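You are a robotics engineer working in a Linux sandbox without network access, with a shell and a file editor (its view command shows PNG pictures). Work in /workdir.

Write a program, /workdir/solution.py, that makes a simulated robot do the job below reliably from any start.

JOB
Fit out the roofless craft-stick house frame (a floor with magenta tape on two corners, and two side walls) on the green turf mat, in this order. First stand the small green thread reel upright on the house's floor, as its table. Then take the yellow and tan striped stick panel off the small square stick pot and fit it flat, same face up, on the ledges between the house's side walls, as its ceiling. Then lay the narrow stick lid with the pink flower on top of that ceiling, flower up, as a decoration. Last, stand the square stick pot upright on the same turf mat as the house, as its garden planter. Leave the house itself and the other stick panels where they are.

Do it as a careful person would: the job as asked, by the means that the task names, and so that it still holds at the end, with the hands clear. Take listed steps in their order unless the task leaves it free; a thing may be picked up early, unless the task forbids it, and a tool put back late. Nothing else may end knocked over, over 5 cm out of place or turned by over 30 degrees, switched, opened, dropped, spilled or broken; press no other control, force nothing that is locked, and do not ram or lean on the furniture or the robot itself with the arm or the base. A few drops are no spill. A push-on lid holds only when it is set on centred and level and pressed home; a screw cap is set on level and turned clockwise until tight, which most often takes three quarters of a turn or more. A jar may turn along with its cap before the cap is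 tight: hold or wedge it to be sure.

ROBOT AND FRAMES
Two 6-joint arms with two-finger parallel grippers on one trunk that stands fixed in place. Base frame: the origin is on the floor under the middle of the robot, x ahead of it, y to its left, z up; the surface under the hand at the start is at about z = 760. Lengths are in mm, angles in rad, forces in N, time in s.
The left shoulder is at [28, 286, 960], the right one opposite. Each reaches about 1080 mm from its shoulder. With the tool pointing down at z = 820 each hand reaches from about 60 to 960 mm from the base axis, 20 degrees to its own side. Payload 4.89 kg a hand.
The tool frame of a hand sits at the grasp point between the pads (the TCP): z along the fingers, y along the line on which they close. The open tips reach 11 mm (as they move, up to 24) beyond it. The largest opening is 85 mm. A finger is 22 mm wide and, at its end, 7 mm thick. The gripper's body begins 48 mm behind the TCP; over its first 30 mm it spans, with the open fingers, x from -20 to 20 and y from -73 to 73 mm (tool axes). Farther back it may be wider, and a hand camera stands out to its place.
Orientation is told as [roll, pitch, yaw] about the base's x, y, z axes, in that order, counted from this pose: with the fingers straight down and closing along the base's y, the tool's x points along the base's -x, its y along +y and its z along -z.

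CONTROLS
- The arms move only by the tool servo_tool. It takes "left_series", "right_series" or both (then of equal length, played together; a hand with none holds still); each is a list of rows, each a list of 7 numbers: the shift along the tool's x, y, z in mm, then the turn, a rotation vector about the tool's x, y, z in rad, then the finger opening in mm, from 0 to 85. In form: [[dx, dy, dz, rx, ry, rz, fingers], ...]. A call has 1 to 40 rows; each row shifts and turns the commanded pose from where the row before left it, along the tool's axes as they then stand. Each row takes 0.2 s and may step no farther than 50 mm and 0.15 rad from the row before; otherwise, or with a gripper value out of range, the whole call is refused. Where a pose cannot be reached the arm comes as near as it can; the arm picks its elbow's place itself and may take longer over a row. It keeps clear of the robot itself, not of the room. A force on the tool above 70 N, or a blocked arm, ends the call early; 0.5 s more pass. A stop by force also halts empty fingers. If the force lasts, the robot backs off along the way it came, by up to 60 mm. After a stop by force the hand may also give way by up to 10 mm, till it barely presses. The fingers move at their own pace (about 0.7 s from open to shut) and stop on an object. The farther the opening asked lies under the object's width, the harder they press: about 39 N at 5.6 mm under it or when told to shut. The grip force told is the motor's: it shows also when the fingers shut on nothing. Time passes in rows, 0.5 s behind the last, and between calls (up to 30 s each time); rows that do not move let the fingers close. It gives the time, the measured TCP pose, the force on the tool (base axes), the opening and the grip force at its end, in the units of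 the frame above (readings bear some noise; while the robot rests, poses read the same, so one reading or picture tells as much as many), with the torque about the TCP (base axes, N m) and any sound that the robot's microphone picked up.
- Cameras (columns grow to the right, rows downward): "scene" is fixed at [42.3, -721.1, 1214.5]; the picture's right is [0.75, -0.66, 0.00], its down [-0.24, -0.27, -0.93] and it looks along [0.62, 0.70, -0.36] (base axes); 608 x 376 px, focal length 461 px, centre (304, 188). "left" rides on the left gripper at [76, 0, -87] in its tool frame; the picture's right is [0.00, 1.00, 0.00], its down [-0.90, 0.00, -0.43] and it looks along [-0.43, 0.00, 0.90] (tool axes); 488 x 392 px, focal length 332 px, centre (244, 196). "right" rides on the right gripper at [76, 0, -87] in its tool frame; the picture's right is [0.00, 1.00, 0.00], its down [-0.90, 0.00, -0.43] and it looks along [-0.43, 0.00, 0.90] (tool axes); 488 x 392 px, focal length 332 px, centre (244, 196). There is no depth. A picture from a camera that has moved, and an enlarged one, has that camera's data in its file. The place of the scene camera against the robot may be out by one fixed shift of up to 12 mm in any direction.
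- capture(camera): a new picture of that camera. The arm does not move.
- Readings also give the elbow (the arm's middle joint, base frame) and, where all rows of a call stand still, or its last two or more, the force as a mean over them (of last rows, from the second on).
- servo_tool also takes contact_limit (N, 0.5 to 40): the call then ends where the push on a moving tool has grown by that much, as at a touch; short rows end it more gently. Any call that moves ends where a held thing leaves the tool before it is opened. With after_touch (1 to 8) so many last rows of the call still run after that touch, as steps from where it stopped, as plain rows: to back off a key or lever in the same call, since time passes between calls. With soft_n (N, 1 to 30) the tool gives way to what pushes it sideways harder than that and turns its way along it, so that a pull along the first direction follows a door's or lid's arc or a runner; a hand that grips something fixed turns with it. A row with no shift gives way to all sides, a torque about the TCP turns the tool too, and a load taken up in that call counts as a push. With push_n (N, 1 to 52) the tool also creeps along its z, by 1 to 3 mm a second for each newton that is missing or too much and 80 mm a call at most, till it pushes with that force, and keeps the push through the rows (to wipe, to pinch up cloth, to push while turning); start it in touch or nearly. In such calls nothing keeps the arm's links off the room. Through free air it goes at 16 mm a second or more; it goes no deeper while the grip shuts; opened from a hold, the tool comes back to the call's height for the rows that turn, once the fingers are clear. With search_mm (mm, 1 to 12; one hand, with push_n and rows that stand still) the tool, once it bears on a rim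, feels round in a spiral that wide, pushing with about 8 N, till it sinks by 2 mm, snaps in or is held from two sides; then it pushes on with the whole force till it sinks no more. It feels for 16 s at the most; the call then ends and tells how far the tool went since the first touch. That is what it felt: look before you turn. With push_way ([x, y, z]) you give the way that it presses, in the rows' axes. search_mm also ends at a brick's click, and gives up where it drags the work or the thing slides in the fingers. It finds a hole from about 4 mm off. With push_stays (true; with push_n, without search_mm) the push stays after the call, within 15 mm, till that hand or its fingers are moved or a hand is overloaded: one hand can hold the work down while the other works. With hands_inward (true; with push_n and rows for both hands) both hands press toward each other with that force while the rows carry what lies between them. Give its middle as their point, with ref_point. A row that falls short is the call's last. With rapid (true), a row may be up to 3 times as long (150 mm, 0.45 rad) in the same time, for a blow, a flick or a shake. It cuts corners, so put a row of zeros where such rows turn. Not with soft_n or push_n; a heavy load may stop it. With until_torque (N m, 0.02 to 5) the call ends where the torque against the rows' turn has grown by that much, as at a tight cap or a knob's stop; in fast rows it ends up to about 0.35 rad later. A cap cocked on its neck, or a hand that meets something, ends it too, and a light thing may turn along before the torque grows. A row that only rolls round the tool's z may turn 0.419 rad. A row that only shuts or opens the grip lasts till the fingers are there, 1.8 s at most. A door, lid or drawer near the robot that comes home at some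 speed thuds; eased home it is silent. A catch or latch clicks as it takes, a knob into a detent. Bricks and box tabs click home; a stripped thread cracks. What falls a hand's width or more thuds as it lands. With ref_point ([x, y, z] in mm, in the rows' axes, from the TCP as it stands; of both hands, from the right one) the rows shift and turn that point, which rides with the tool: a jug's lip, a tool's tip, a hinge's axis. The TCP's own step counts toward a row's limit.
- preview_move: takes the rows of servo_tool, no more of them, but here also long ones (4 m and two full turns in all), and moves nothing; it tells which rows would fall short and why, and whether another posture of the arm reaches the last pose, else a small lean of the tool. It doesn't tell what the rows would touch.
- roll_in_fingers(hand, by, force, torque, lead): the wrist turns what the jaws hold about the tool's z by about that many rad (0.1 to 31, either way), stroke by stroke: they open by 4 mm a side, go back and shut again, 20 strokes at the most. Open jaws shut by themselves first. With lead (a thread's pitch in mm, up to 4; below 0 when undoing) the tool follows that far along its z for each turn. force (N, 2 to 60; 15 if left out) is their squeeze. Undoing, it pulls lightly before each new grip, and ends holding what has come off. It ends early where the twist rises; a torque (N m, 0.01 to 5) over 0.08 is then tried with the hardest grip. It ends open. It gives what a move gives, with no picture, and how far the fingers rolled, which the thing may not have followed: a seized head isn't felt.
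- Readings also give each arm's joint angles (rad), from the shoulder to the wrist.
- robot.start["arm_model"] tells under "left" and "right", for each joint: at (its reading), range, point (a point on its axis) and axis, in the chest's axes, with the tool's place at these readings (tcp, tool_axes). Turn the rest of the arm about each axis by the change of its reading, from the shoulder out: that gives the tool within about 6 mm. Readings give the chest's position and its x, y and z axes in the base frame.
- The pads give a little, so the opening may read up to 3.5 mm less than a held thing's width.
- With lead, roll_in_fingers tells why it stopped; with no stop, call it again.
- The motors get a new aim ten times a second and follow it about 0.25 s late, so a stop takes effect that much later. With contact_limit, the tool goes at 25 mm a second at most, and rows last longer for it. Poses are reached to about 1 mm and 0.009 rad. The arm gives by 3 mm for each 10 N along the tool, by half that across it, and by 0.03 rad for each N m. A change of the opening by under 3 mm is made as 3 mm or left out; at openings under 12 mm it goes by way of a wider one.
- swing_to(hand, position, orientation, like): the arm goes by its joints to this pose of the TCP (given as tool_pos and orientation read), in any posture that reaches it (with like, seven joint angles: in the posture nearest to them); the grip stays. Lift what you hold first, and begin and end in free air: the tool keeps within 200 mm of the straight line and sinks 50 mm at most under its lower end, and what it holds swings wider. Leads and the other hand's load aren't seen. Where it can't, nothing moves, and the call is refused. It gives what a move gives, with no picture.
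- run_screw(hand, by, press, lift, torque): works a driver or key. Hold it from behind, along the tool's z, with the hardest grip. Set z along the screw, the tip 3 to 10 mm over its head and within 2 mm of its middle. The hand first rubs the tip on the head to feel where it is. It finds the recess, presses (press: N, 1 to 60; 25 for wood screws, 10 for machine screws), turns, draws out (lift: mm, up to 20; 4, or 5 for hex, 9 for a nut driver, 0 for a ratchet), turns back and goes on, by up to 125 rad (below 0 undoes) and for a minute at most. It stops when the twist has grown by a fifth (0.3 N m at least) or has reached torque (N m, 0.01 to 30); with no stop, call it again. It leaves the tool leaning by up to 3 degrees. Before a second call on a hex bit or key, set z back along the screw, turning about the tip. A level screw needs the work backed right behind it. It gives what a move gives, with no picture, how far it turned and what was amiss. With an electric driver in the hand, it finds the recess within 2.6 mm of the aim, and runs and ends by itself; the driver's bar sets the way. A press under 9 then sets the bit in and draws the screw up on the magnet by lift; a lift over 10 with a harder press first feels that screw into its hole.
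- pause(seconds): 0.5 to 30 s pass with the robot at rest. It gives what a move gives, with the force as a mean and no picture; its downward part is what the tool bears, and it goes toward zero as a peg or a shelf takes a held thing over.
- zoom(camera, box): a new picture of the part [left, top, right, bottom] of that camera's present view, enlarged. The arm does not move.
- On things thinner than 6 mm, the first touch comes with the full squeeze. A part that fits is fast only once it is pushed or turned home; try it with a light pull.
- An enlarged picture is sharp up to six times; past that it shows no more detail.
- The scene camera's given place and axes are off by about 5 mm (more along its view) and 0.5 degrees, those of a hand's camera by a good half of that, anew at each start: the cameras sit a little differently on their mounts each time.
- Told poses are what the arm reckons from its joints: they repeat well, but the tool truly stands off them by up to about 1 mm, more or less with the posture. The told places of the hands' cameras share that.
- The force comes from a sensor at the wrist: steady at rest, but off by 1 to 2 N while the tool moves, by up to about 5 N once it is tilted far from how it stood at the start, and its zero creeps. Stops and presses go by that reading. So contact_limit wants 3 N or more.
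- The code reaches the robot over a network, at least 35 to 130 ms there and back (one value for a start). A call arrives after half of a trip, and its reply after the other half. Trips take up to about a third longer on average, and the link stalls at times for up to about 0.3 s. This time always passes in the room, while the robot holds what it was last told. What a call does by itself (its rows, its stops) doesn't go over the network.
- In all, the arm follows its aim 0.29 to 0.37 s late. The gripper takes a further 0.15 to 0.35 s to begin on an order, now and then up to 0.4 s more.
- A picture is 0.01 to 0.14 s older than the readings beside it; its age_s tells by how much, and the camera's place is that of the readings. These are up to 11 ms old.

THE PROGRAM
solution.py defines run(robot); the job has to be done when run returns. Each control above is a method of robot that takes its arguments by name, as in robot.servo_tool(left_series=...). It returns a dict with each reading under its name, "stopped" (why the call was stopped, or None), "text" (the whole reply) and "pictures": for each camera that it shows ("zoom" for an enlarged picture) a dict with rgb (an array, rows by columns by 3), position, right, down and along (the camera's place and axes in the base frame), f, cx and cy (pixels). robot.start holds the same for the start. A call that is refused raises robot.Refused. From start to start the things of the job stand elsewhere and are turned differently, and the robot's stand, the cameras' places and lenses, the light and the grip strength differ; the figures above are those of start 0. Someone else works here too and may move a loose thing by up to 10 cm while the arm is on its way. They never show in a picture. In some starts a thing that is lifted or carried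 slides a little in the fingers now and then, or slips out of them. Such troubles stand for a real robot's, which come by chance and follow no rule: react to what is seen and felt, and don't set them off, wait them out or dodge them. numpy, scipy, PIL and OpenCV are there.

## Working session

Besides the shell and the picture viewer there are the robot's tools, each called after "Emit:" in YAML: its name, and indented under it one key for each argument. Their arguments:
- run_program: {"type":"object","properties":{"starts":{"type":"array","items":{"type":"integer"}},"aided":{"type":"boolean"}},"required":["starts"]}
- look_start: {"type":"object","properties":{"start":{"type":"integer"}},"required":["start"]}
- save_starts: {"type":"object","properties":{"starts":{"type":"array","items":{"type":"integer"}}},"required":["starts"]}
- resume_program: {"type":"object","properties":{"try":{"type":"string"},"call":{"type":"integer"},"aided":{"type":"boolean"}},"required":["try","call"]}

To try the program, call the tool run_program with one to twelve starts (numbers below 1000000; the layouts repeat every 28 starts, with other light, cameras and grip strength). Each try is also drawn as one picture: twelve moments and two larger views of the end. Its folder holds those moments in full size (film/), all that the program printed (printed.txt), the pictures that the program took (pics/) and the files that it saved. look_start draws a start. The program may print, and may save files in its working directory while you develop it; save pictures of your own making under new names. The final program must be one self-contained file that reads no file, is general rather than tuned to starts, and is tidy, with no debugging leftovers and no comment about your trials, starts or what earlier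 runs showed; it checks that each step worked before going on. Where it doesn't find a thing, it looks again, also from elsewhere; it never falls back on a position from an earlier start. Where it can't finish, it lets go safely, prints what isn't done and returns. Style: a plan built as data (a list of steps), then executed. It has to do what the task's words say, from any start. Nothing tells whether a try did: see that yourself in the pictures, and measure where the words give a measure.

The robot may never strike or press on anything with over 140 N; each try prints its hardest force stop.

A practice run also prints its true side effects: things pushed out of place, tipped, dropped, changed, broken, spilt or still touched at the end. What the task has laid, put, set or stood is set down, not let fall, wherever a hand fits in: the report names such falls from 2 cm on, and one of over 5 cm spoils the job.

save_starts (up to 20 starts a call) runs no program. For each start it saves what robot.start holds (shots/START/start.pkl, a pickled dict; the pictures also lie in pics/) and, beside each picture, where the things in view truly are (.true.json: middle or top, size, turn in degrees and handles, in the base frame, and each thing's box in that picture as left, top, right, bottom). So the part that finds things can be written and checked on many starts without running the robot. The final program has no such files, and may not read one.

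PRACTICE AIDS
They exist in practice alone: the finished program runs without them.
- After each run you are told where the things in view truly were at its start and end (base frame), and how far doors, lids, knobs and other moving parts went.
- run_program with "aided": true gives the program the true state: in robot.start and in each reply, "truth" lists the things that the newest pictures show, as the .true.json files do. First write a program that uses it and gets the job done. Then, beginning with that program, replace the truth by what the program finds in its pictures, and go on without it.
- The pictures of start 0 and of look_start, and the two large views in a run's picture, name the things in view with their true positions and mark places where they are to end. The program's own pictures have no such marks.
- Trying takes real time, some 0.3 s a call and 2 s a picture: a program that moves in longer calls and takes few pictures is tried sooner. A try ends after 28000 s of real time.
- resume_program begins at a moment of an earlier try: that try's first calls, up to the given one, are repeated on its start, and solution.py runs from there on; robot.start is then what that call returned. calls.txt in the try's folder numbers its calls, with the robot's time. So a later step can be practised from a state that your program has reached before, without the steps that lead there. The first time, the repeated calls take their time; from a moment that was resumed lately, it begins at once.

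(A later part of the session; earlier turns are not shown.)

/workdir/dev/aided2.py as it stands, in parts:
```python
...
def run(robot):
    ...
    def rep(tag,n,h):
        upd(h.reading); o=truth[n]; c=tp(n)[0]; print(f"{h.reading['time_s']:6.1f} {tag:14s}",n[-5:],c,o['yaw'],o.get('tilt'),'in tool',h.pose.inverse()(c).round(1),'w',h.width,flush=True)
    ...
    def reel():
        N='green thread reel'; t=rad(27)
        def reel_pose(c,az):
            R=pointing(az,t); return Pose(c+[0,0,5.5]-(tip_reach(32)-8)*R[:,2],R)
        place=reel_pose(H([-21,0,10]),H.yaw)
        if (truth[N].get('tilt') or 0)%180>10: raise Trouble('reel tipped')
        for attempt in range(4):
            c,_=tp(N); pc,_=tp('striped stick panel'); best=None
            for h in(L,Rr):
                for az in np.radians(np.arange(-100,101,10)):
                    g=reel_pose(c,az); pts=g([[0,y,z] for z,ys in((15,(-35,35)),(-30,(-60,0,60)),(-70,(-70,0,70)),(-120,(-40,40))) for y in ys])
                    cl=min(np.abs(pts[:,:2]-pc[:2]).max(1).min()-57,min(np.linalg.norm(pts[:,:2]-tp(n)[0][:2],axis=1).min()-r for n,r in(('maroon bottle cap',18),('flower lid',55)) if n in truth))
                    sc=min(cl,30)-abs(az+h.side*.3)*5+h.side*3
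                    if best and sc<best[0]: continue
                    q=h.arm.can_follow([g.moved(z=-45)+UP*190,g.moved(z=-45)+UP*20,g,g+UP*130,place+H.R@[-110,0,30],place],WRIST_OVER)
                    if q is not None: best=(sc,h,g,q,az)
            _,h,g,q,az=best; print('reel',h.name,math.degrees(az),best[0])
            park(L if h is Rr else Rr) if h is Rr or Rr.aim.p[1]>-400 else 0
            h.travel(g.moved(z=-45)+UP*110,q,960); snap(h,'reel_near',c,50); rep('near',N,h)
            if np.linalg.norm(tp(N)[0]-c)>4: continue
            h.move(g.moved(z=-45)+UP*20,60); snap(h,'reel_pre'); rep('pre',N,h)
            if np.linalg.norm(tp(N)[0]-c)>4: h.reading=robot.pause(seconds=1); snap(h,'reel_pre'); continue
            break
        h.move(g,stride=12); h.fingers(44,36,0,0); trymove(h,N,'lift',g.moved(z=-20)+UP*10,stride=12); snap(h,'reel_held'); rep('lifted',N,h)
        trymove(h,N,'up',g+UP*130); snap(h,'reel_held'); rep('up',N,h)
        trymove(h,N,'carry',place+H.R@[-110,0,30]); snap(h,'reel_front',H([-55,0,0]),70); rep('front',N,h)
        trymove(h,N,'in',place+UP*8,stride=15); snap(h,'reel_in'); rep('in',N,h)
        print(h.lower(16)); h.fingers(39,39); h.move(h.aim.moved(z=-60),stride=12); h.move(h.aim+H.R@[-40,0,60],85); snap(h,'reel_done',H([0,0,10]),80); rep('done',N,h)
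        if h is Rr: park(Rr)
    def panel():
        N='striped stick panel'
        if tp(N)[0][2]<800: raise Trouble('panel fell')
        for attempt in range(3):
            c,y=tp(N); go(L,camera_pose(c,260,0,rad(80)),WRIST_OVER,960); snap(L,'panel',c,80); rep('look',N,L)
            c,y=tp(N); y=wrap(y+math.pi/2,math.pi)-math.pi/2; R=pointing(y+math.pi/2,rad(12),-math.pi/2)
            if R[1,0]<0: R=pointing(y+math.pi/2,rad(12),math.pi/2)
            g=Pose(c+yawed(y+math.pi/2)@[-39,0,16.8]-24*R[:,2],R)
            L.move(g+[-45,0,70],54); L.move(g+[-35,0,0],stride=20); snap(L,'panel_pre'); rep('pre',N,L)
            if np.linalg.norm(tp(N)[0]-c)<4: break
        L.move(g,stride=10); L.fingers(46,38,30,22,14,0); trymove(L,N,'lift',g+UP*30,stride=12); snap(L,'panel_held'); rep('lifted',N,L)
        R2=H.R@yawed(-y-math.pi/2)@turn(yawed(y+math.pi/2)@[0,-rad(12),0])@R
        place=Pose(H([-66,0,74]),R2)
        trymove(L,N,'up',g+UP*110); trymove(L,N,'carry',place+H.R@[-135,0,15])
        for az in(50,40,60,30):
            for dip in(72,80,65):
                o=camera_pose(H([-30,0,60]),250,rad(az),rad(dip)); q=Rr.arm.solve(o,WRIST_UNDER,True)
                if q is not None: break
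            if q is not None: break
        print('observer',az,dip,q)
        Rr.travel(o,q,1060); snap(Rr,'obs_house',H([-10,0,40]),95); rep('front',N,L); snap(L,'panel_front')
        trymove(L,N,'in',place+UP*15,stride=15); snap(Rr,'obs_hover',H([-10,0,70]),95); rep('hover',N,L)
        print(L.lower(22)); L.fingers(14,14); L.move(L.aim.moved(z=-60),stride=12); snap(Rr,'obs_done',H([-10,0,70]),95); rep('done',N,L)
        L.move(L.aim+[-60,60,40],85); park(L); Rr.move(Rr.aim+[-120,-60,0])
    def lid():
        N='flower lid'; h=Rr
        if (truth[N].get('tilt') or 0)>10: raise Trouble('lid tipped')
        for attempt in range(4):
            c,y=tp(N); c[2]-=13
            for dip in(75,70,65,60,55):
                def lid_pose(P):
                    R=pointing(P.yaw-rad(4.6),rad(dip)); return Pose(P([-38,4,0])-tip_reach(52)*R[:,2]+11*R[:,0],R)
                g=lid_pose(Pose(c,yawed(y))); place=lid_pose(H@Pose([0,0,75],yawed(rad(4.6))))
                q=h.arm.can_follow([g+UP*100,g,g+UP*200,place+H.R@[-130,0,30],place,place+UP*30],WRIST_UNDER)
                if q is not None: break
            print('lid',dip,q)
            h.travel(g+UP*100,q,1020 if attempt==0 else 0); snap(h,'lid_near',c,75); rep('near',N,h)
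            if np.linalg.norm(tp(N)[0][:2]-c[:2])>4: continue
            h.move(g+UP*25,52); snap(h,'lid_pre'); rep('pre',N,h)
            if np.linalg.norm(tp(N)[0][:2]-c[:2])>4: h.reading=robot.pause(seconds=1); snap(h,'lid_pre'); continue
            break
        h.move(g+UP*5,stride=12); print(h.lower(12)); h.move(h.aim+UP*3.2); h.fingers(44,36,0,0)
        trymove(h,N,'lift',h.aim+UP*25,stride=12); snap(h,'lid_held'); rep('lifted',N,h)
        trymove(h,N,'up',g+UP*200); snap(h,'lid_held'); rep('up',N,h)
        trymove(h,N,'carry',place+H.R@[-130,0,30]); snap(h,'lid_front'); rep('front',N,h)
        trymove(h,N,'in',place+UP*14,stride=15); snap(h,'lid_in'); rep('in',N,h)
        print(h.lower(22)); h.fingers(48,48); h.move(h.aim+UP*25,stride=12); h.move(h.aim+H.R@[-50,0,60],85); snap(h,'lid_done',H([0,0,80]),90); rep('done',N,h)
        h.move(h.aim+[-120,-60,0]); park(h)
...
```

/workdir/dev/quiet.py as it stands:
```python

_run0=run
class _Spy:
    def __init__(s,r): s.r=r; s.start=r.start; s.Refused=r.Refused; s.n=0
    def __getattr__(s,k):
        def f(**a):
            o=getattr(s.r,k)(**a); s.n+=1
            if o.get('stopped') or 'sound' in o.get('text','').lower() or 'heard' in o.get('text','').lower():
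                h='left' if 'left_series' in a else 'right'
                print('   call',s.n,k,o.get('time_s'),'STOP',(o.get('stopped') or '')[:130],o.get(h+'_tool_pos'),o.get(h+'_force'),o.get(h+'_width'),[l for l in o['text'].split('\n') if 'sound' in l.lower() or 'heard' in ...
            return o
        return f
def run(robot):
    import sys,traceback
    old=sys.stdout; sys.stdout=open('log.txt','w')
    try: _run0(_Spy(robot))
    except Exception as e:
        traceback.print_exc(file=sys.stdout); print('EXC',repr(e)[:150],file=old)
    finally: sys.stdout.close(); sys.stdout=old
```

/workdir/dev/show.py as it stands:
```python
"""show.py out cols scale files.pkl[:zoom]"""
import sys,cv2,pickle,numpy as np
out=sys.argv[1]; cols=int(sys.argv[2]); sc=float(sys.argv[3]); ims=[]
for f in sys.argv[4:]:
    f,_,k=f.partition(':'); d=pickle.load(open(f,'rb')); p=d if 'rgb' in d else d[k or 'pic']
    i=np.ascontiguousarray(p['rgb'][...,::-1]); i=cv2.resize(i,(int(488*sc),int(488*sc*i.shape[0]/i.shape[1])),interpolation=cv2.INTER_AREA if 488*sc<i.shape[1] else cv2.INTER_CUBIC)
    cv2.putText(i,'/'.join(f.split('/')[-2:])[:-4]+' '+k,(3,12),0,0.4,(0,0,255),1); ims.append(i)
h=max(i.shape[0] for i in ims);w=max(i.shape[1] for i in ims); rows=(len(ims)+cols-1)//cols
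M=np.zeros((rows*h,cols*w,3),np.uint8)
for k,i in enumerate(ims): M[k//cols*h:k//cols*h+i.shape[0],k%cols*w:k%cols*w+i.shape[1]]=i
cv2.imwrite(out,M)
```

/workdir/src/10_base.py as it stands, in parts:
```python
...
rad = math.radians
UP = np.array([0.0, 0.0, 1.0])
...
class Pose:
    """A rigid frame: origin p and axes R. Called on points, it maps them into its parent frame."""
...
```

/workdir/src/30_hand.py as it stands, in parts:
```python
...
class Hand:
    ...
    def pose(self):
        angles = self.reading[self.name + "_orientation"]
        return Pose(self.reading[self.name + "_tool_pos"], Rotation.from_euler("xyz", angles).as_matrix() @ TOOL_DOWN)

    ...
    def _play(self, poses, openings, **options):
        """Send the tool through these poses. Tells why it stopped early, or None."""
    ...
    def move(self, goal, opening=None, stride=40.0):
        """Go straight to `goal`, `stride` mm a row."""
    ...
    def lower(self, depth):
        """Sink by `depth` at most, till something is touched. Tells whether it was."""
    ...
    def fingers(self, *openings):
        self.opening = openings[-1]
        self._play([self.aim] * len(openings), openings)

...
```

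```bash
cd /workdir && python - <<'EOF'
s=open('dev/aided2.py').read()
s=s.replace("print(h.lower(12)); h.move(h.aim+UP*3.2); h.fingers(44,36,0,0)","h.lower(12); ws=[49,46,43,40,37,35,35,35]; h._play([h.aim]*len(ws),ws,push_n=4,push_way=list(h.aim.R.T@-UP)); h.opening=35; h.aim=Pose(h.pose.p,g.R); rep('closed',N,h)")
s=s.replace("P([-38,4,0])","P([-36,2,0])").replace("P.yaw-rad(4.6)","P.yaw-rad(3.5)")
s=s.replace("print(h.lower(","(h.lower(").replace("print(L.lower(","(L.lower(")
open('dev/aided2.py','w').write(s)
s=open('dev/quiet.py').read()
s=s.replace("if o.get('stopped') or","if (o.get('stopped') and 'as much as was asked' not in o['stopped']) or")
open('dev/quiet.py','w').write(s)
EOF
cat src/10_base.py src/30_hand.py dev/aided2.py dev/quiet.py > solution.py && python dev/fake.py 1 2 3 4 5 6 | cut -c1-400
```

```text
1 ok []
2 ok []
3 ok []
4 ok []
5 ok []
6 ok []
```

Emit:
run_program:
  starts: [1,2,3,4,5,6]
  aided: true

```text
start 1: the program ran to its end; ended at 197 s after 148 calls; force stops 0; side effects: none; picture: runs/012_start1/film.png
truly, at the start (base frame, mm): green thread reel middle [594.0, 3.0, 770.0], turned -73.0 degrees; house frame floor top [895.0, 38.0, 857.0], turned -86.0 degrees; striped stick panel middle [602.0, 180.0, 807.0], turned -90.0 degrees; house frame ledges top [895.0, 38.0, 928.0], turned -86.0 degrees; flower lid middle [481.0, -343.0, 773.0], turned 27.0 degrees; top of the striped panel top [602.0, 180.0, 809.0], turned -90.0 degrees; square stick pot middle [601.0, 180.0, 783.0], turned -90.0 degrees; green turf mat middle [878.0, 13.0, 833.0], turned -90.0 degrees; roof panel middle [972.0, -191.0, 895.0], turned -109.0 degrees; braided stick pot middle [854.0, 393.0, 887.0], turned -90.0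 degrees; pen stand with a star middle [759.0, 342.0, 802.0], turned -114.0 degrees; pink-lined stick pot middle [915.0, 373.0, 883.0], turned -90.0 degrees; olive lattice basket middle [890.0, 345.0, 857.0], turned -122.0 degrees; maroon bottle cap middle [600.0, -80.0, 766.0], turned -90.0 degrees; pink tin middle [842.0, 540.0, 830.0], turned -90.0 degrees; small brown stand middle [894.0, 337.0, 797.0], turned -122.0 degrees
truly, at the end (base frame, mm): green thread reel middle [874.0, 35.0, 867.0], turned -62.0 degrees; house frame floor top [895.0, 38.0, 857.0], turned -85.0 degrees; striped stick panel middle [894.0, 35.0, 931.0], turned -85.0 degrees; house frame ledges top [895.0, 38.0, 928.0], turned -85.0 degrees; flower lid middle [897.0, 30.0, 946.0], turned 13.0 degrees; top of the striped panel top [894.0, 35.0, 933.0], turned -85.0 degrees; square stick pot middle [782.0, 125.0, 860.0], turned 1.0 degrees; green turf mat middle [878.0, 13.0, 833.0], turned -90.0 degrees; roof panel middle [972.0, -191.0, 895.0], turned -109.0 degrees; stick house frame middle [895.0, 38.0, 915.0], turned -85.0 degrees; wood chip middle [760.0, -20.0, 838.0], turned -115.0 degrees; skewer panel middle [897.0, 157.0, 840.0], turned -83.0 degrees; wood chip middle [850.0, -60.0, 838.0], turned -15.0 degrees; pen stand with a star middle [759.0, 342.0, 802.0], turned -114.0 degrees; wide tape roll middle [885.0, -103.0, 865.0], turned -90.0 degrees; stick stand with bows middle [935.0, 312.0, 896.0], turned -90.0 degrees
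truly, parts that move: bead box lid turns from 0 (shut) to 150 (open) degrees: -0 at the start, -0 to -0 on the way, -0 at the end

start 2: the program ran to its end; ended at 174 s after 131 calls; force stops 0; side effects: none; picture: runs/012_start2/film.png
truly, at the start (base frame, mm): green thread reel middle [534.0, 214.0, 770.0], turned -7.0 degrees; house frame floor top [945.0, 38.0, 857.0], turned -86.0 degrees; striped stick panel middle [652.0, 180.0, 807.0], turned -90.0 degrees; house frame ledges top [945.0, 38.0, 928.0], turned -86.0 degrees; flower lid middle [629.0, -315.0, 773.0], turned -160.0 degrees; top of the striped panel top [652.0, 180.0, 809.0], turned -90.0 degrees; square stick pot middle [651.0, 180.0, 783.0], turned -90.0 degrees; green turf mat middle [928.0, 13.0, 833.0], turned -90.0 degrees; roof panel middle [1022.0, -191.0, 895.0], turned -109.0 degrees; maroon bottle cap middle [650.0, -80.0, 766.0], turned -90.0 degrees; pen stand with a star middle [809.0, 342.0, 802.0], turned -114.0 degrees; braided stick pot middle [904.0, 393.0, 887.0], turned -90.0 degrees; white tape liner middle [835.0, -293.0, 832.0], its own corners [[841.0, -269.0, 831.0], [799.0, -342.0, 829.0], [818.0, -327.0, 831.0], [877.0, -255.0, 837.0]], 100% lying open
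truly, at the end (base frame, mm): green thread reel middle [924.0, 36.0, 867.0], turned 19.0 degrees; house frame floor top [945.0, 38.0, 857.0], turned -86.0 degrees; striped stick panel middle [945.0, 37.0, 930.0], turned -85.0 degrees; house frame ledges top [945.0, 38.0, 928.0], turned -86.0 degrees; flower lid middle [946.0, 33.0, 945.0], turned 11.0 degrees; top of the striped panel top [945.0, 37.0, 932.0], turned -85.0 degrees; square stick pot middle [832.0, 125.0, 860.0], turned 0.0 degrees; green turf mat middle [928.0, 13.0, 833.0], turned -90.0 degrees; roof panel middle [1022.0, -191.0, 895.0], turned -109.0 degrees; stick house frame middle [945.0, 38.0, 915.0], turned -86.0 degrees; wood chip middle [810.0, -20.0, 838.0], turned -115.0 degrees; skewer panel middle [947.0, 157.0, 840.0], turned -83.0 degrees; wood chip middle [900.0, -60.0, 838.0], turned -15.0 degrees; pen stand with a star middle [809.0, 342.0, 802.0], turned -114.0 degrees; wide tape roll middle [935.0, -103.0, 865.0], turned -90.0 degrees; stick stand with bows middle [985.0, 312.0, 896.0], turned -90.0 degrees
truly, parts that move: bead box lid turns from 0 (shut) to 150 (open) degrees: -0 at the start, -0 to -0 on the way, -0 at the end

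start 3: the program ran to its end; ended at 173 s after 126 calls; force stops 0; side effects: none; picture: runs/012_start3/film.png
truly, at the start (base frame, mm): green thread reel middle [630.0, -132.0, 770.0], turned 153.0 degrees; house frame floor top [895.0, 38.0, 857.0], turned -86.0 degrees; striped stick panel middle [602.0, 180.0, 807.0], turned -90.0 degrees; house frame ledges top [895.0, 38.0, 928.0], turned -86.0 degrees; flower lid middle [446.0, -347.0, 773.0], turned -130.0 degrees; top of the striped panel top [602.0, 180.0, 809.0], turned -90.0 degrees; square stick pot middle [601.0, 180.0, 783.0], turned -90.0 degrees; green turf mat middle [878.0, 13.0, 833.0], turned -90.0 degrees; roof panel middle [972.0, -191.0, 895.0], turned -109.0 degrees; white tape liner middle [785.0, -293.0, 832.0], its own corners [[791.0, -269.0, 831.0], [749.0, -342.0, 829.0], [768.0, -327.0, 831.0], [827.0, -255.0, 837.0]], 100% lying open; white tape liner middle [821.0, -259.0, 834.0], its own corners [[791.0, -222.0, 834.0], [841.0, -301.0, 830.0], [851.0, -296.0, 833.0], [815.0, -234.0, 839.0]], 100% lying open; white tape liner middle [837.0, -218.0, 838.0], its own corners [[837.0, -184.0, 837.0], [820.0, -246.0, 836.0], [842.0, -229.0, 838.0], [843.0, -182.0, 838.0]], 100% lying open; craft stick middle [845.0, -241.0, 831.0], turned -40.0 degrees; white tape liner middle [838.0, -294.0, 831.0], its own corners [[834.0, -286.0, 831.0], [816.0, -312.0, 831.0], [865.0, -292.0, 832.0], [866.0, -282.0, 830.0]], 100% lying open; bead box lid middle [856.0, -331.0, 857.0], turned to -0.0 degrees (shut 0.0, open 150.0); craft stick middle [855.0, -202.0, 840.0], turned -168.0 degrees
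truly, at the end (base frame, mm): green thread reel middle [875.0, 36.0, 867.0], turned -173.0 degrees; house frame floor top [895.0, 38.0, 857.0], turned -86.0 degrees; striped stick panel middle [894.0, 37.0, 930.0], turned -86.0 degrees; house frame ledges top [895.0, 38.0, 928.0], turned -86.0 degrees; flower lid middle [897.0, 34.0, 945.0], turned 12.0 degrees; top of the striped panel top [894.0, 37.0, 932.0], turned -86.0 degrees; square stick pot middle [784.0, 125.0, 860.0], turned 0.0 degrees; green turf mat middle [878.0, 13.0, 833.0], turned -90.0 degrees; roof panel middle [972.0, -191.0, 895.0], turned -109.0 degrees; stick house frame middle [895.0, 38.0, 915.0], turned -86.0 degrees; wood chip middle [760.0, -20.0, 838.0], turned -115.0 degrees; skewer panel middle [897.0, 157.0, 840.0], turned -83.0 degrees; wood chip middle [850.0, -60.0, 838.0], turned -15.0 degrees; pen stand with a star middle [759.0, 342.0, 802.0], turned -114.0 degrees; wide tape roll middle [885.0, -103.0, 865.0], turned -90.0 degrees; stick stand with bows middle [935.0, 312.0, 896.0], turned -90.0 degrees
truly, parts that move: bead box lid turns from 0 (shut) to 150 (open) degrees: -0 at the start, -0 to -0 on the way, -0 at the end

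start 4: the program ran to its end; ended at 170 s after 122 calls; force stops 0; side effects: none; picture: runs/012_start4/film.png
truly, at the start (base frame, mm): green thread reel middle [446.0, 259.0, 770.0], turned 94.0 degrees; house frame floor top [845.0, 88.0, 857.0], turned -85.0 degrees; striped stick panel middle [552.0, 230.0, 807.0], turned -90.0 degrees; house frame ledges top [845.0, 88.0, 928.0], turned -85.0 degrees; flower lid middle [427.0, -227.0, 773.0], turned 162.0 degrees; top of the striped panel top [552.0, 230.0, 809.0], turned -90.0 degrees; square stick pot middle [551.0, 230.0, 783.0], turned -90.0 degrees; green turf mat middle [828.0, 63.0, 833.0], turned -90.0 degrees; roof panel middle [922.0, -141.0, 895.0], turned -109.0 degrees; pen stand with a star middle [709.0, 392.0, 802.0], turned -114.0 degrees; braided stick pot middle [803.0, 443.0, 887.0], turned -90.0 degrees; olive lattice basket middle [840.0, 395.0, 857.0], turned -122.0 degrees; skewer panel middle [847.0, 207.0, 840.0], turned -83.0 degrees; pink-lined stick pot middle [864.0, 423.0, 883.0], turned -90.0 degrees; maroon bottle cap middle [550.0, -30.0, 766.0], turned -90.0 degrees; wood chip middle [710.0, 30.0, 838.0], turned -115.0 degrees
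truly, at the end (base frame, mm): green thread reel middle [825.0, 87.0, 867.0], turned 99.0 degrees; house frame floor top [845.0, 88.0, 857.0], turned -86.0 degrees; striped stick panel middle [845.0, 87.0, 930.0], turned -86.0 degrees; house frame ledges top [845.0, 88.0, 928.0], turned -86.0 degrees; flower lid middle [846.0, 83.0, 945.0], turned 12.0 degrees; top of the striped panel top [845.0, 87.0, 932.0], turned -86.0 degrees; square stick pot middle [733.0, 176.0, 860.0], turned 0.0 degrees; green turf mat middle [828.0, 63.0, 833.0], turned -90.0 degrees; roof panel middle [922.0, -141.0, 895.0], turned -109.0 degrees; stick house frame middle [845.0, 88.0, 915.0], turned -86.0 degrees; wood chip middle [710.0, 30.0, 838.0], turned -115.0 degrees; skewer panel middle [847.0, 207.0, 840.0], turned -83.0 degrees; wood chip middle [800.0, -10.0, 838.0], turned -15.0 degrees; pen stand with a star middle [709.0, 392.0, 802.0], turned -114.0 degrees; wide tape roll middle [835.0, -53.0, 865.0], turned -90.0 degrees; stick stand with bows middle [885.0, 362.0, 896.0], turned -90.0 degrees
truly, parts that move: bead box lid turns from 0 (shut) to 150 (open) degrees: -0 at the start, -0 to -0 on the way, -0 at the end

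start 5: the program ran to its end; ended at 169 s after 121 calls; force stops 0; side effects: none; picture: runs/012_start5/film.png
truly, at the start (base frame, mm): green thread reel middle [570.0, -88.0, 770.0], turned 56.0 degrees; house frame floor top [945.0, 38.0, 857.0], turned -86.0 degrees; striped stick panel middle [652.0, 180.0, 807.0], turned -90.0 degrees; house frame ledges top [945.0, 38.0, 928.0], turned -86.0 degrees; flower lid middle [552.0, -316.0, 773.0], turned 92.0 degrees; top of the striped panel top [652.0, 180.0, 809.0], turned -90.0 degrees; square stick pot middle [651.0, 180.0, 783.0], turned -90.0 degrees; green turf mat middle [928.0, 13.0, 833.0], turned -90.0 degrees; roof panel middle [1022.0, -191.0, 895.0], turned -109.0 degrees; maroon bottle cap middle [650.0, -80.0, 766.0], turned -90.0 degrees; white tape liner middle [835.0, -293.0, 832.0], its own corners [[841.0, -269.0, 831.0], [799.0, -342.0, 829.0], [818.0, -327.0, 831.0], [877.0, -255.0, 837.0]], 100% lying open
truly, at the end (base frame, mm): green thread reel middle [924.0, 37.0, 867.0], turned 81.0 degrees; house frame floor top [945.0, 38.0, 857.0], turned -85.0 degrees; striped stick panel middle [944.0, 36.0, 931.0], turned -86.0 degrees; house frame ledges top [945.0, 38.0, 928.0], turned -85.0 degrees; flower lid middle [946.0, 35.0, 946.0], turned 12.0 degrees; top of the striped panel top [944.0, 36.0, 933.0], turned -86.0 degrees; square stick pot middle [832.0, 125.0, 860.0], turned 0.0 degrees; green turf mat middle [928.0, 13.0, 833.0], turned -90.0 degrees; roof panel middle [1022.0, -191.0, 895.0], turned -109.0 degrees; stick house frame middle [945.0, 38.0, 915.0], turned -85.0 degrees; wood chip middle [810.0, -20.0, 838.0], turned -115.0 degrees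; skewer panel middle [947.0, 157.0, 840.0], turned -83.0 degrees; wood chip middle [900.0, -60.0, 838.0], turned -15.0 degrees; pen stand with a star middle [809.0, 342.0, 802.0], turned -114.0 degrees; wide tape roll middle [935.0, -103.0, 864.0], turned -90.0 degrees; stick stand with bows middle [985.0, 312.0, 896.0], turned -90.0 degrees
truly, parts that move: bead box lid turns from 0 (shut) to 150 (open) degrees: -0 at the start, -0 to -0 on the way, -0 at the end

start 6: the program ran to its end; ended at 177 s after 121 calls; force stops 0; side effects: none; picture: runs/012_start6/film.png
truly, at the start (base frame, mm): green thread reel middle [345.0, 65.0, 770.0], turned -166.0 degrees; house frame floor top [845.0, 38.0, 857.0], turned -86.0 degrees; striped stick panel middle [552.0, 180.0, 807.0], turned -90.0 degrees; house frame ledges top [845.0, 38.0, 928.0], turned -86.0 degrees; flower lid middle [463.0, -10.0, 773.0], turned -44.0 degrees; top of the striped panel top [552.0, 180.0, 809.0], turned -90.0 degrees; square stick pot middle [551.0, 180.0, 783.0], turned -90.0 degrees; green turf mat middle [828.0, 13.0, 833.0], turned -90.0 degrees; roof panel middle [922.0, -191.0, 895.0], turned -109.0 degrees; maroon bottle cap middle [550.0, -80.0, 766.0], turned -90.0 degrees; white tape liner middle [787.0, -218.0, 838.0], its own corners [[787.0, -184.0, 837.0], [770.0, -246.0, 836.0], [792.0, -229.0, 838.0], [793.0, -182.0, 838.0]], 100% lying open; craft stick middle [810.0, -114.0, 841.0], turned -132.0 degrees; wood chip middle [800.0, -60.0, 838.0], turned -15.0 degrees; white tape liner middle [735.0, -293.0, 832.0], its own corners [[741.0, -269.0, 831.0], [699.0, -342.0, 829.0], [718.0, -327.0, 831.0], [777.0, -255.0, 837.0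]], 100% lying open; wide tape roll middle [835.0, -103.0, 865.0], turned -90.0 degrees; craft stick middle [802.0, -191.0, 838.0], turned -81.0 degrees
truly, at the end (base frame, mm): green thread reel middle [824.0, 36.0, 867.0], turned -122.0 degrees; house frame floor top [845.0, 38.0, 857.0], turned -85.0 degrees; striped stick panel middle [845.0, 36.0, 930.0], turned -85.0 degrees; house frame ledges top [845.0, 38.0, 928.0], turned -85.0 degrees; flower lid middle [847.0, 33.0, 945.0], turned 13.0 degrees; top of the striped panel top [845.0, 36.0, 932.0], turned -85.0 degrees; square stick pot middle [729.0, 125.0, 860.0], turned 1.0 degrees; green turf mat middle [828.0, 13.0, 833.0], turned -90.0 degrees; roof panel middle [922.0, -191.0, 895.0], turned -109.0 degrees; stick house frame middle [845.0, 38.0, 915.0], turned -85.0 degrees; wood chip middle [710.0, -20.0, 838.0], turned -115.0 degrees; skewer panel middle [847.0, 157.0, 840.0], turned -83.0 degrees; wood chip middle [800.0, -60.0, 838.0], turned -15.0 degrees; pen stand with a star middle [709.0, 342.0, 802.0], turned -114.0 degrees; wide tape roll middle [835.0, -103.0, 865.0], turned -90.0 degrees; stick stand with bows middle [885.0, 312.0, 896.0], turned -90.0 degrees
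truly, parts that move: bead box lid turns from 0 (shut) to 150 (open) degrees: -0 at the start, -0 to -0 on the way, -0 at the end
```

```bash
cd /workdir && for n in 1 2 3 4 5 6; do echo == $n; grep -v -E " (done|look|near) |other|observer|^\[|^ [0-9]\.|^ *-?[0-9.]+\]" runs/012_start$n/log.txt | sed -E 's/ +/ /g; s/in tool//' | awk '{printf "%s | ", $0} END{print ""}' | sed -E 's/ (reel|panel|r lid|k pot) \[[^]]*\]//g' | cut -c1-1500; done
```

```text
== 1
reel left -10.0 32.37266462599716 |  24.9 pre -73.0 0  [-22.6 0.1 71.9] w 60.3 |  30.1 lifted -72.0 0  [-4.6 -0.3 17.9] w 32.0 |  31.4 up -72.0 0  [-4.3 -0. 18. ] w 32.0 |  33.2 front -58.0 0  [-4.3 0.1 18.8] w 32.0 |  35.6 in -61.0 0  [-4. -0. 17.8] w 31.7 |  52.3 pre -90.0 2  [ 0.5 -0.9 100.1] w 54.3 |  58.5 lifted -90.0 12  [-0.9 -1.3 65.6] w 2.1 |  62.0 front -86.0 0  [-1.3 -0.9 64.7] w 2.1 |  72.2 hover -86.0 0  [-1.1 -0.9 64.8] w 2.1 | lid 75 [-0.2904757 -0.13650114 0. 2.51947847 2.58509352 1.40317717 |  93.7 pre 27.0 0  [40.5 65. 46.6] w 52.5 | lid 75 [-0.39082431 -0.0254603 0. 2.41614836 2.57514247 1.38394245 |  98.9 pre 27.0 0  [21.3 0.8 41.8] w 52.5 |  104.3 closed 29.0 0  [27.7 3.1 19.3] w 40.8 |  105.5 lifted 29.0 0  [27.9 3.7 19.1] w 40.8 |  call 89 servo_tool 107.1 STOP stopped in row 4 (right hand): the held thing left the tool; the commanded pose is now the measured one [497.1, -406.2, 939.2] [-0.1, 0.1, -0.5] 34.8 [] | TROUBLE up the right hand did not get where it was sent (stopped in row 4 (right hand): the held thing left the tool; the commanded pose is now the measured one) at [ 497.1 -406.2 939.2] |  109.6 up 36.0 0  [-36.8 -3.3 162.3] w 34.8 | lid 75 [-0.46148392 -0.08247325 0. 2.45142368 2.5062868 1.34704034 |  116.6 pre 36.0 0  [20.9 0.1 42. ] w 52.0 |  121.8 closed 39.0 0  [28.2 3.2 19.3]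 w 40.8 |  123.0 lifted 39.0 0  [27.6 3.2 18.9] w 40.8 |  124.8 up 39.0 0  [27.7 3.4 19.6] w 40.8 |  135.4 front 12.0 2  [28. 3. 18.8] w 40.3 |  138.5 in 11.0 8  [28
== 2
reel left -20.0 32.754670748005665 |  24.1 pre -5.0 0  [-10.9 44.7 94.5] w 60.5 | reel left -20.0 32.754670748005665 |  30.9 pre -5.0 0  [-23.4 -0.5 71.9] w 60.5 |  36.3 lifted -5.0 0  [-4.6 0. 17.2] w 30.7 |  37.8 up -5.0 0  [-4.8 0.1 17. ] w 30.7 |  40.1 front 19.0 0  [-4.9 -0.6 18.2] w 30.7 |  42.6 in 19.0 0  [-5.4 0.1 18.2] w 30.7 |  59.4 pre -90.0 2  [ -0.2 -1.3 100.2] w 54.1 |  65.6 lifted -90.0 12  [ 0.1 -1.4 64.9] w 1.9 |  68.6 front -85.0 0  [-0.9 -1.1 64.9] w 1.9 |  78.6 hover -85.0 0  [-0.7 -1.2 64.9] w 1.9 | lid 65 [ 0.01446816 0.63565634 0. 1.35062666 1.5642721 1.68515481 |  -0.2492097 ] |  102.1 pre -160.0 0  [16.5 -1.1 47.2] w 52.0 |  108.2 closed -157.0 0  [27.9 3.1 26.1] w 40.8 |  109.5 lifted -157.0 0  [28.2 3. 25.8] w 40.8 |  111.3 up -157.0 0  [27.4 3.7 25.4] w 40.8 |  116.7 front 11.0 0  [27.2 2.9 25.6] w 40.8 |  119.2 in 11.0 0  [27.7 3.4 25.7] w 40.8 |  154.3 pre -90.0 0  [19.6 -0.7 69.2] w 84.8 |  160.1 lifted -90.0 0  [ 1.4 0.2 17.6] w 56.0 |  164.8 front 0.0 0  [ 1.4 0.7 18.1] w 56.0 | 
== 3
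reel left -29.999999999999996 15.935904358468399 |  23.8 pre 153.0 0  [-22.9 0.2 72.5] w 60.5 |  29.0 lifted 153.0 0  [-4.5 0.4 17.9] w 32.0 |  30.4 up 153.0 0  [-4.4 -0.2 18.4] w 32.0 |  32.4 front -173.0 0  [-5.1 -0.1 18.1] w 32.0 |  34.9 in -173.0 0  [-5.1 -0.4 18.4] w 32.0 |  51.1 pre -90.0 2  [-0.6 -1.1 99.8] w 54.4 |  56.6 lifted -90.0 12  [-0.3 -0.8 65.6] w 2.0 |  60.0 front -86.0 0  [-0.6 -1. 65.3] w 2.0 |  69.8 hover -86.0 0  [-0.1 -1.4 64.7] w 2.0 | lid 75 [ 0.01544406 0.1175973 0. 2.13510116 2.06752188 1.75687718 |  94.5 pre -130.0 0  [20.8 -0.4 41.3] w 52.4 |  105.0 closed -127.0 0  [28.3 2.7 19.5] w 40.9 |  106.2 lifted -127.0 0  [28.4 2.6 19.4] w 40.9 |  108.0 up -127.0 0  [28.5 3.3 19.8] w 40.9 |  112.6 front 12.0 0  [28.3 3.4 19.4] w 40.9 |  115.2 in 11.0 0  [28.6 3.6 19.1] w 40.9 |  149.5 pre -89.0 0  [ 67.8 -16.7 51.4] w 85.1 |  152.8 pre -89.0 0  [20.3 -0.8 68.9] w 85.1 |  158.8 lifted -89.0 0  [-0.2 0.9 18. ] w 56.0 |  163.2 front 0.0 0  [-0.8 0.3 17.3] w 56.0 | 
== 4
reel left 0.0 31.5 |  24.6 pre 94.0 0  [-22.5 -0.3 72.5] w 60.3 |  30.0 lifted 95.0 0  [-5.2 -0. 18.2] w 31.4 |  31.3 up 95.0 0  [-4.8 -0.2 18.8] w 31.4 |  33.9 front 99.0 0  [-4.9 -0. 18.3] w 31.4 |  36.4 in 99.0 0  [-4.5 -0.3 18.4] w 31.4 |  53.0 pre -90.0 2  [ 0.1 -1.4 99.9] w 54.4 |  59.2 lifted -90.0 12  [-0.2 -1.4 65. ] w 1.9 |  62.3 front -86.0 0  [-0. -1.4 64.7] w 1.9 |  72.5 hover -86.0 0  [-0.6 -0.6 64.7] w 1.9 | lid 75 [0.05441394 0.13130336 0. 2.10104494 1.99344149 1.46277198 |  95.8 pre 162.0 0  [20.8 -0.2 41.6] w 52.2 |  102.2 closed 165.0 0  [28.9 3.2 19.7] w 40.7 |  103.5 lifted 165.0 0  [28.2 2.6 19.9] w 40.7 |  105.3 up 165.0 0  [28. 2.5 19.5] w 40.7 |  111.8 front 12.0 0  [26.8 3.3 19.7] w 40.7 |  114.5 in 12.0 0  [26.9 3.4 19.6] w 40.7 |  149.8 pre -90.0 0  [20.1 -0.3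 68.7] w 84.7 |  155.8 lifted -90.0 0  [ 0.7 0.1 17.2] w 55.9 |  160.5 front 0.0 0  [ 0.3 0.2 16.7] w 55.9 | 
== 5
reel left -20.0 32.754670748005665 |  22.4 pre 56.0 0  [-23. -0.3 71.8] w 60.3 |  27.6 lifted 56.0 0  [-4.6 -0. 17.6] w 30.7 |  29.2 up 57.0 0  [-4.9 0.4 18.5] w 30.7 |  31.4 front 81.0 0  [-4.2 0.3 18.2] w 30.7 |  33.9 in 81.0 0  [-4.6 0.3 17.9] w 30.7 |  51.0 pre -90.0 2  [-0.4 -1.8 99.8] w 54.3 |  56.4 lifted -90.0 12  [-0.1 -1.7 63.7] w 2.1 |  59.6 front -86.0 0  [-0.6 -2.3 64.1] w 2.1 |  69.8 hover -86.0 0  [-0.7 -2.9 64.1] w 2.1 | lid 65 [-0.34453495 0.18713926 0. 2.1096916 2.15195688 1.15772722 |  91.3 pre 92.0 0  [16.8 -0. 46.9] w 52.5 |  98.5 closed 95.0 0  [27.3 2.6 26.8] w 40.8 |  99.8 lifted 95.0 0  [26.9 2.4 26.2] w 40.8 |  101.7 up 95.0 1  [27.4 2. 27. ] w 40.8 |  110.1 front 12.0 0  [26.9 3.3 27. ] w 40.8 |  112.7 in 12.0 0  [25.9 2.6 27.5] w 40.8 |  148.9 pre -90.0 0  [20.1 -0.8 68.7] w 85.3 |  155.0 lifted -90.0 0  [ 1. -0.2 17.4] w 55.9 |  159.7 front 0.0 0  [ 1.6 0.2 18. ] w 55.9 | 
== 6
reel left -40.0 31.00934149601134 |  25.6 pre -166.0 0  [-22.8 -0.2 72.3] w 60.5 |  31.1 lifted -166.0 0  [-5.3 -0. 17.8] w 31.6 |  32.5 up -166.0 0  [-4.9 0.5 17.7] w 31.6 |  35.4 front -122.0 0  [-4.9 0.2 17.5] w 31.6 |  38.0 in -122.0 0  [-4.9 0.6 16.8] w 31.6 |  55.5 pre -90.0 2  [-0. -1.5 99.7] w 54.0 |  61.9 lifted -90.0 12  [-0.9 -1.1 65.1] w 1.9 |  65.2 front -85.0 0  [-0.9 -1.4 65.7] w 1.9 |  75.9 hover -86.0 0  [-1.3 -0.1 65.6] w 1.9 | lid 75 [ 0.72354761 0.38570991 0. 1.83572366 2.22649972 1.8326042 |  104.9 pre -44.0 0  [20.8 -0.5 41.1] w 52.1 |  111.3 closed -41.0 0  [28.1 3.7 19.8] w 40.8 |  112.8 lifted -41.0 0  [28.3 3.6 19.5] w 40.8 |  114.6 up -41.0 4  [28.8 4. 19.5] w 40.5 |  117.1 front 11.0 8  [28. 5.5 18.3] w 40.0 |  119.8 in 11.0 8  [28.5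 5.8 19.1] w 40.0 |  -1.5312547 ] |  155.9 pre -90.0 0  [20.3 -0.5 68.9] w 85.3 |  162.4 lifted -90.0 0  [ 0.7 1.1 17.1] w 55.9 |  167.3 front 1.0 1  [ 5.2 0.1 17. ] w 55.6 | 
```

```bash
cd /workdir && F=""; for n in 1 2 3 4 5 6; do R=runs/012_start$n; F="$F $R/01_over.pkl $R/02_over.pkl $R/03_house_far.pkl $R/04_house.pkl:zoom $(ls $R/*obs_house.pkl):zoom $(ls $R/*obs_done.pkl):zoom"; done; python dev/show.py view/a.png 6 0.68 $F
```

```text
(no output)
```

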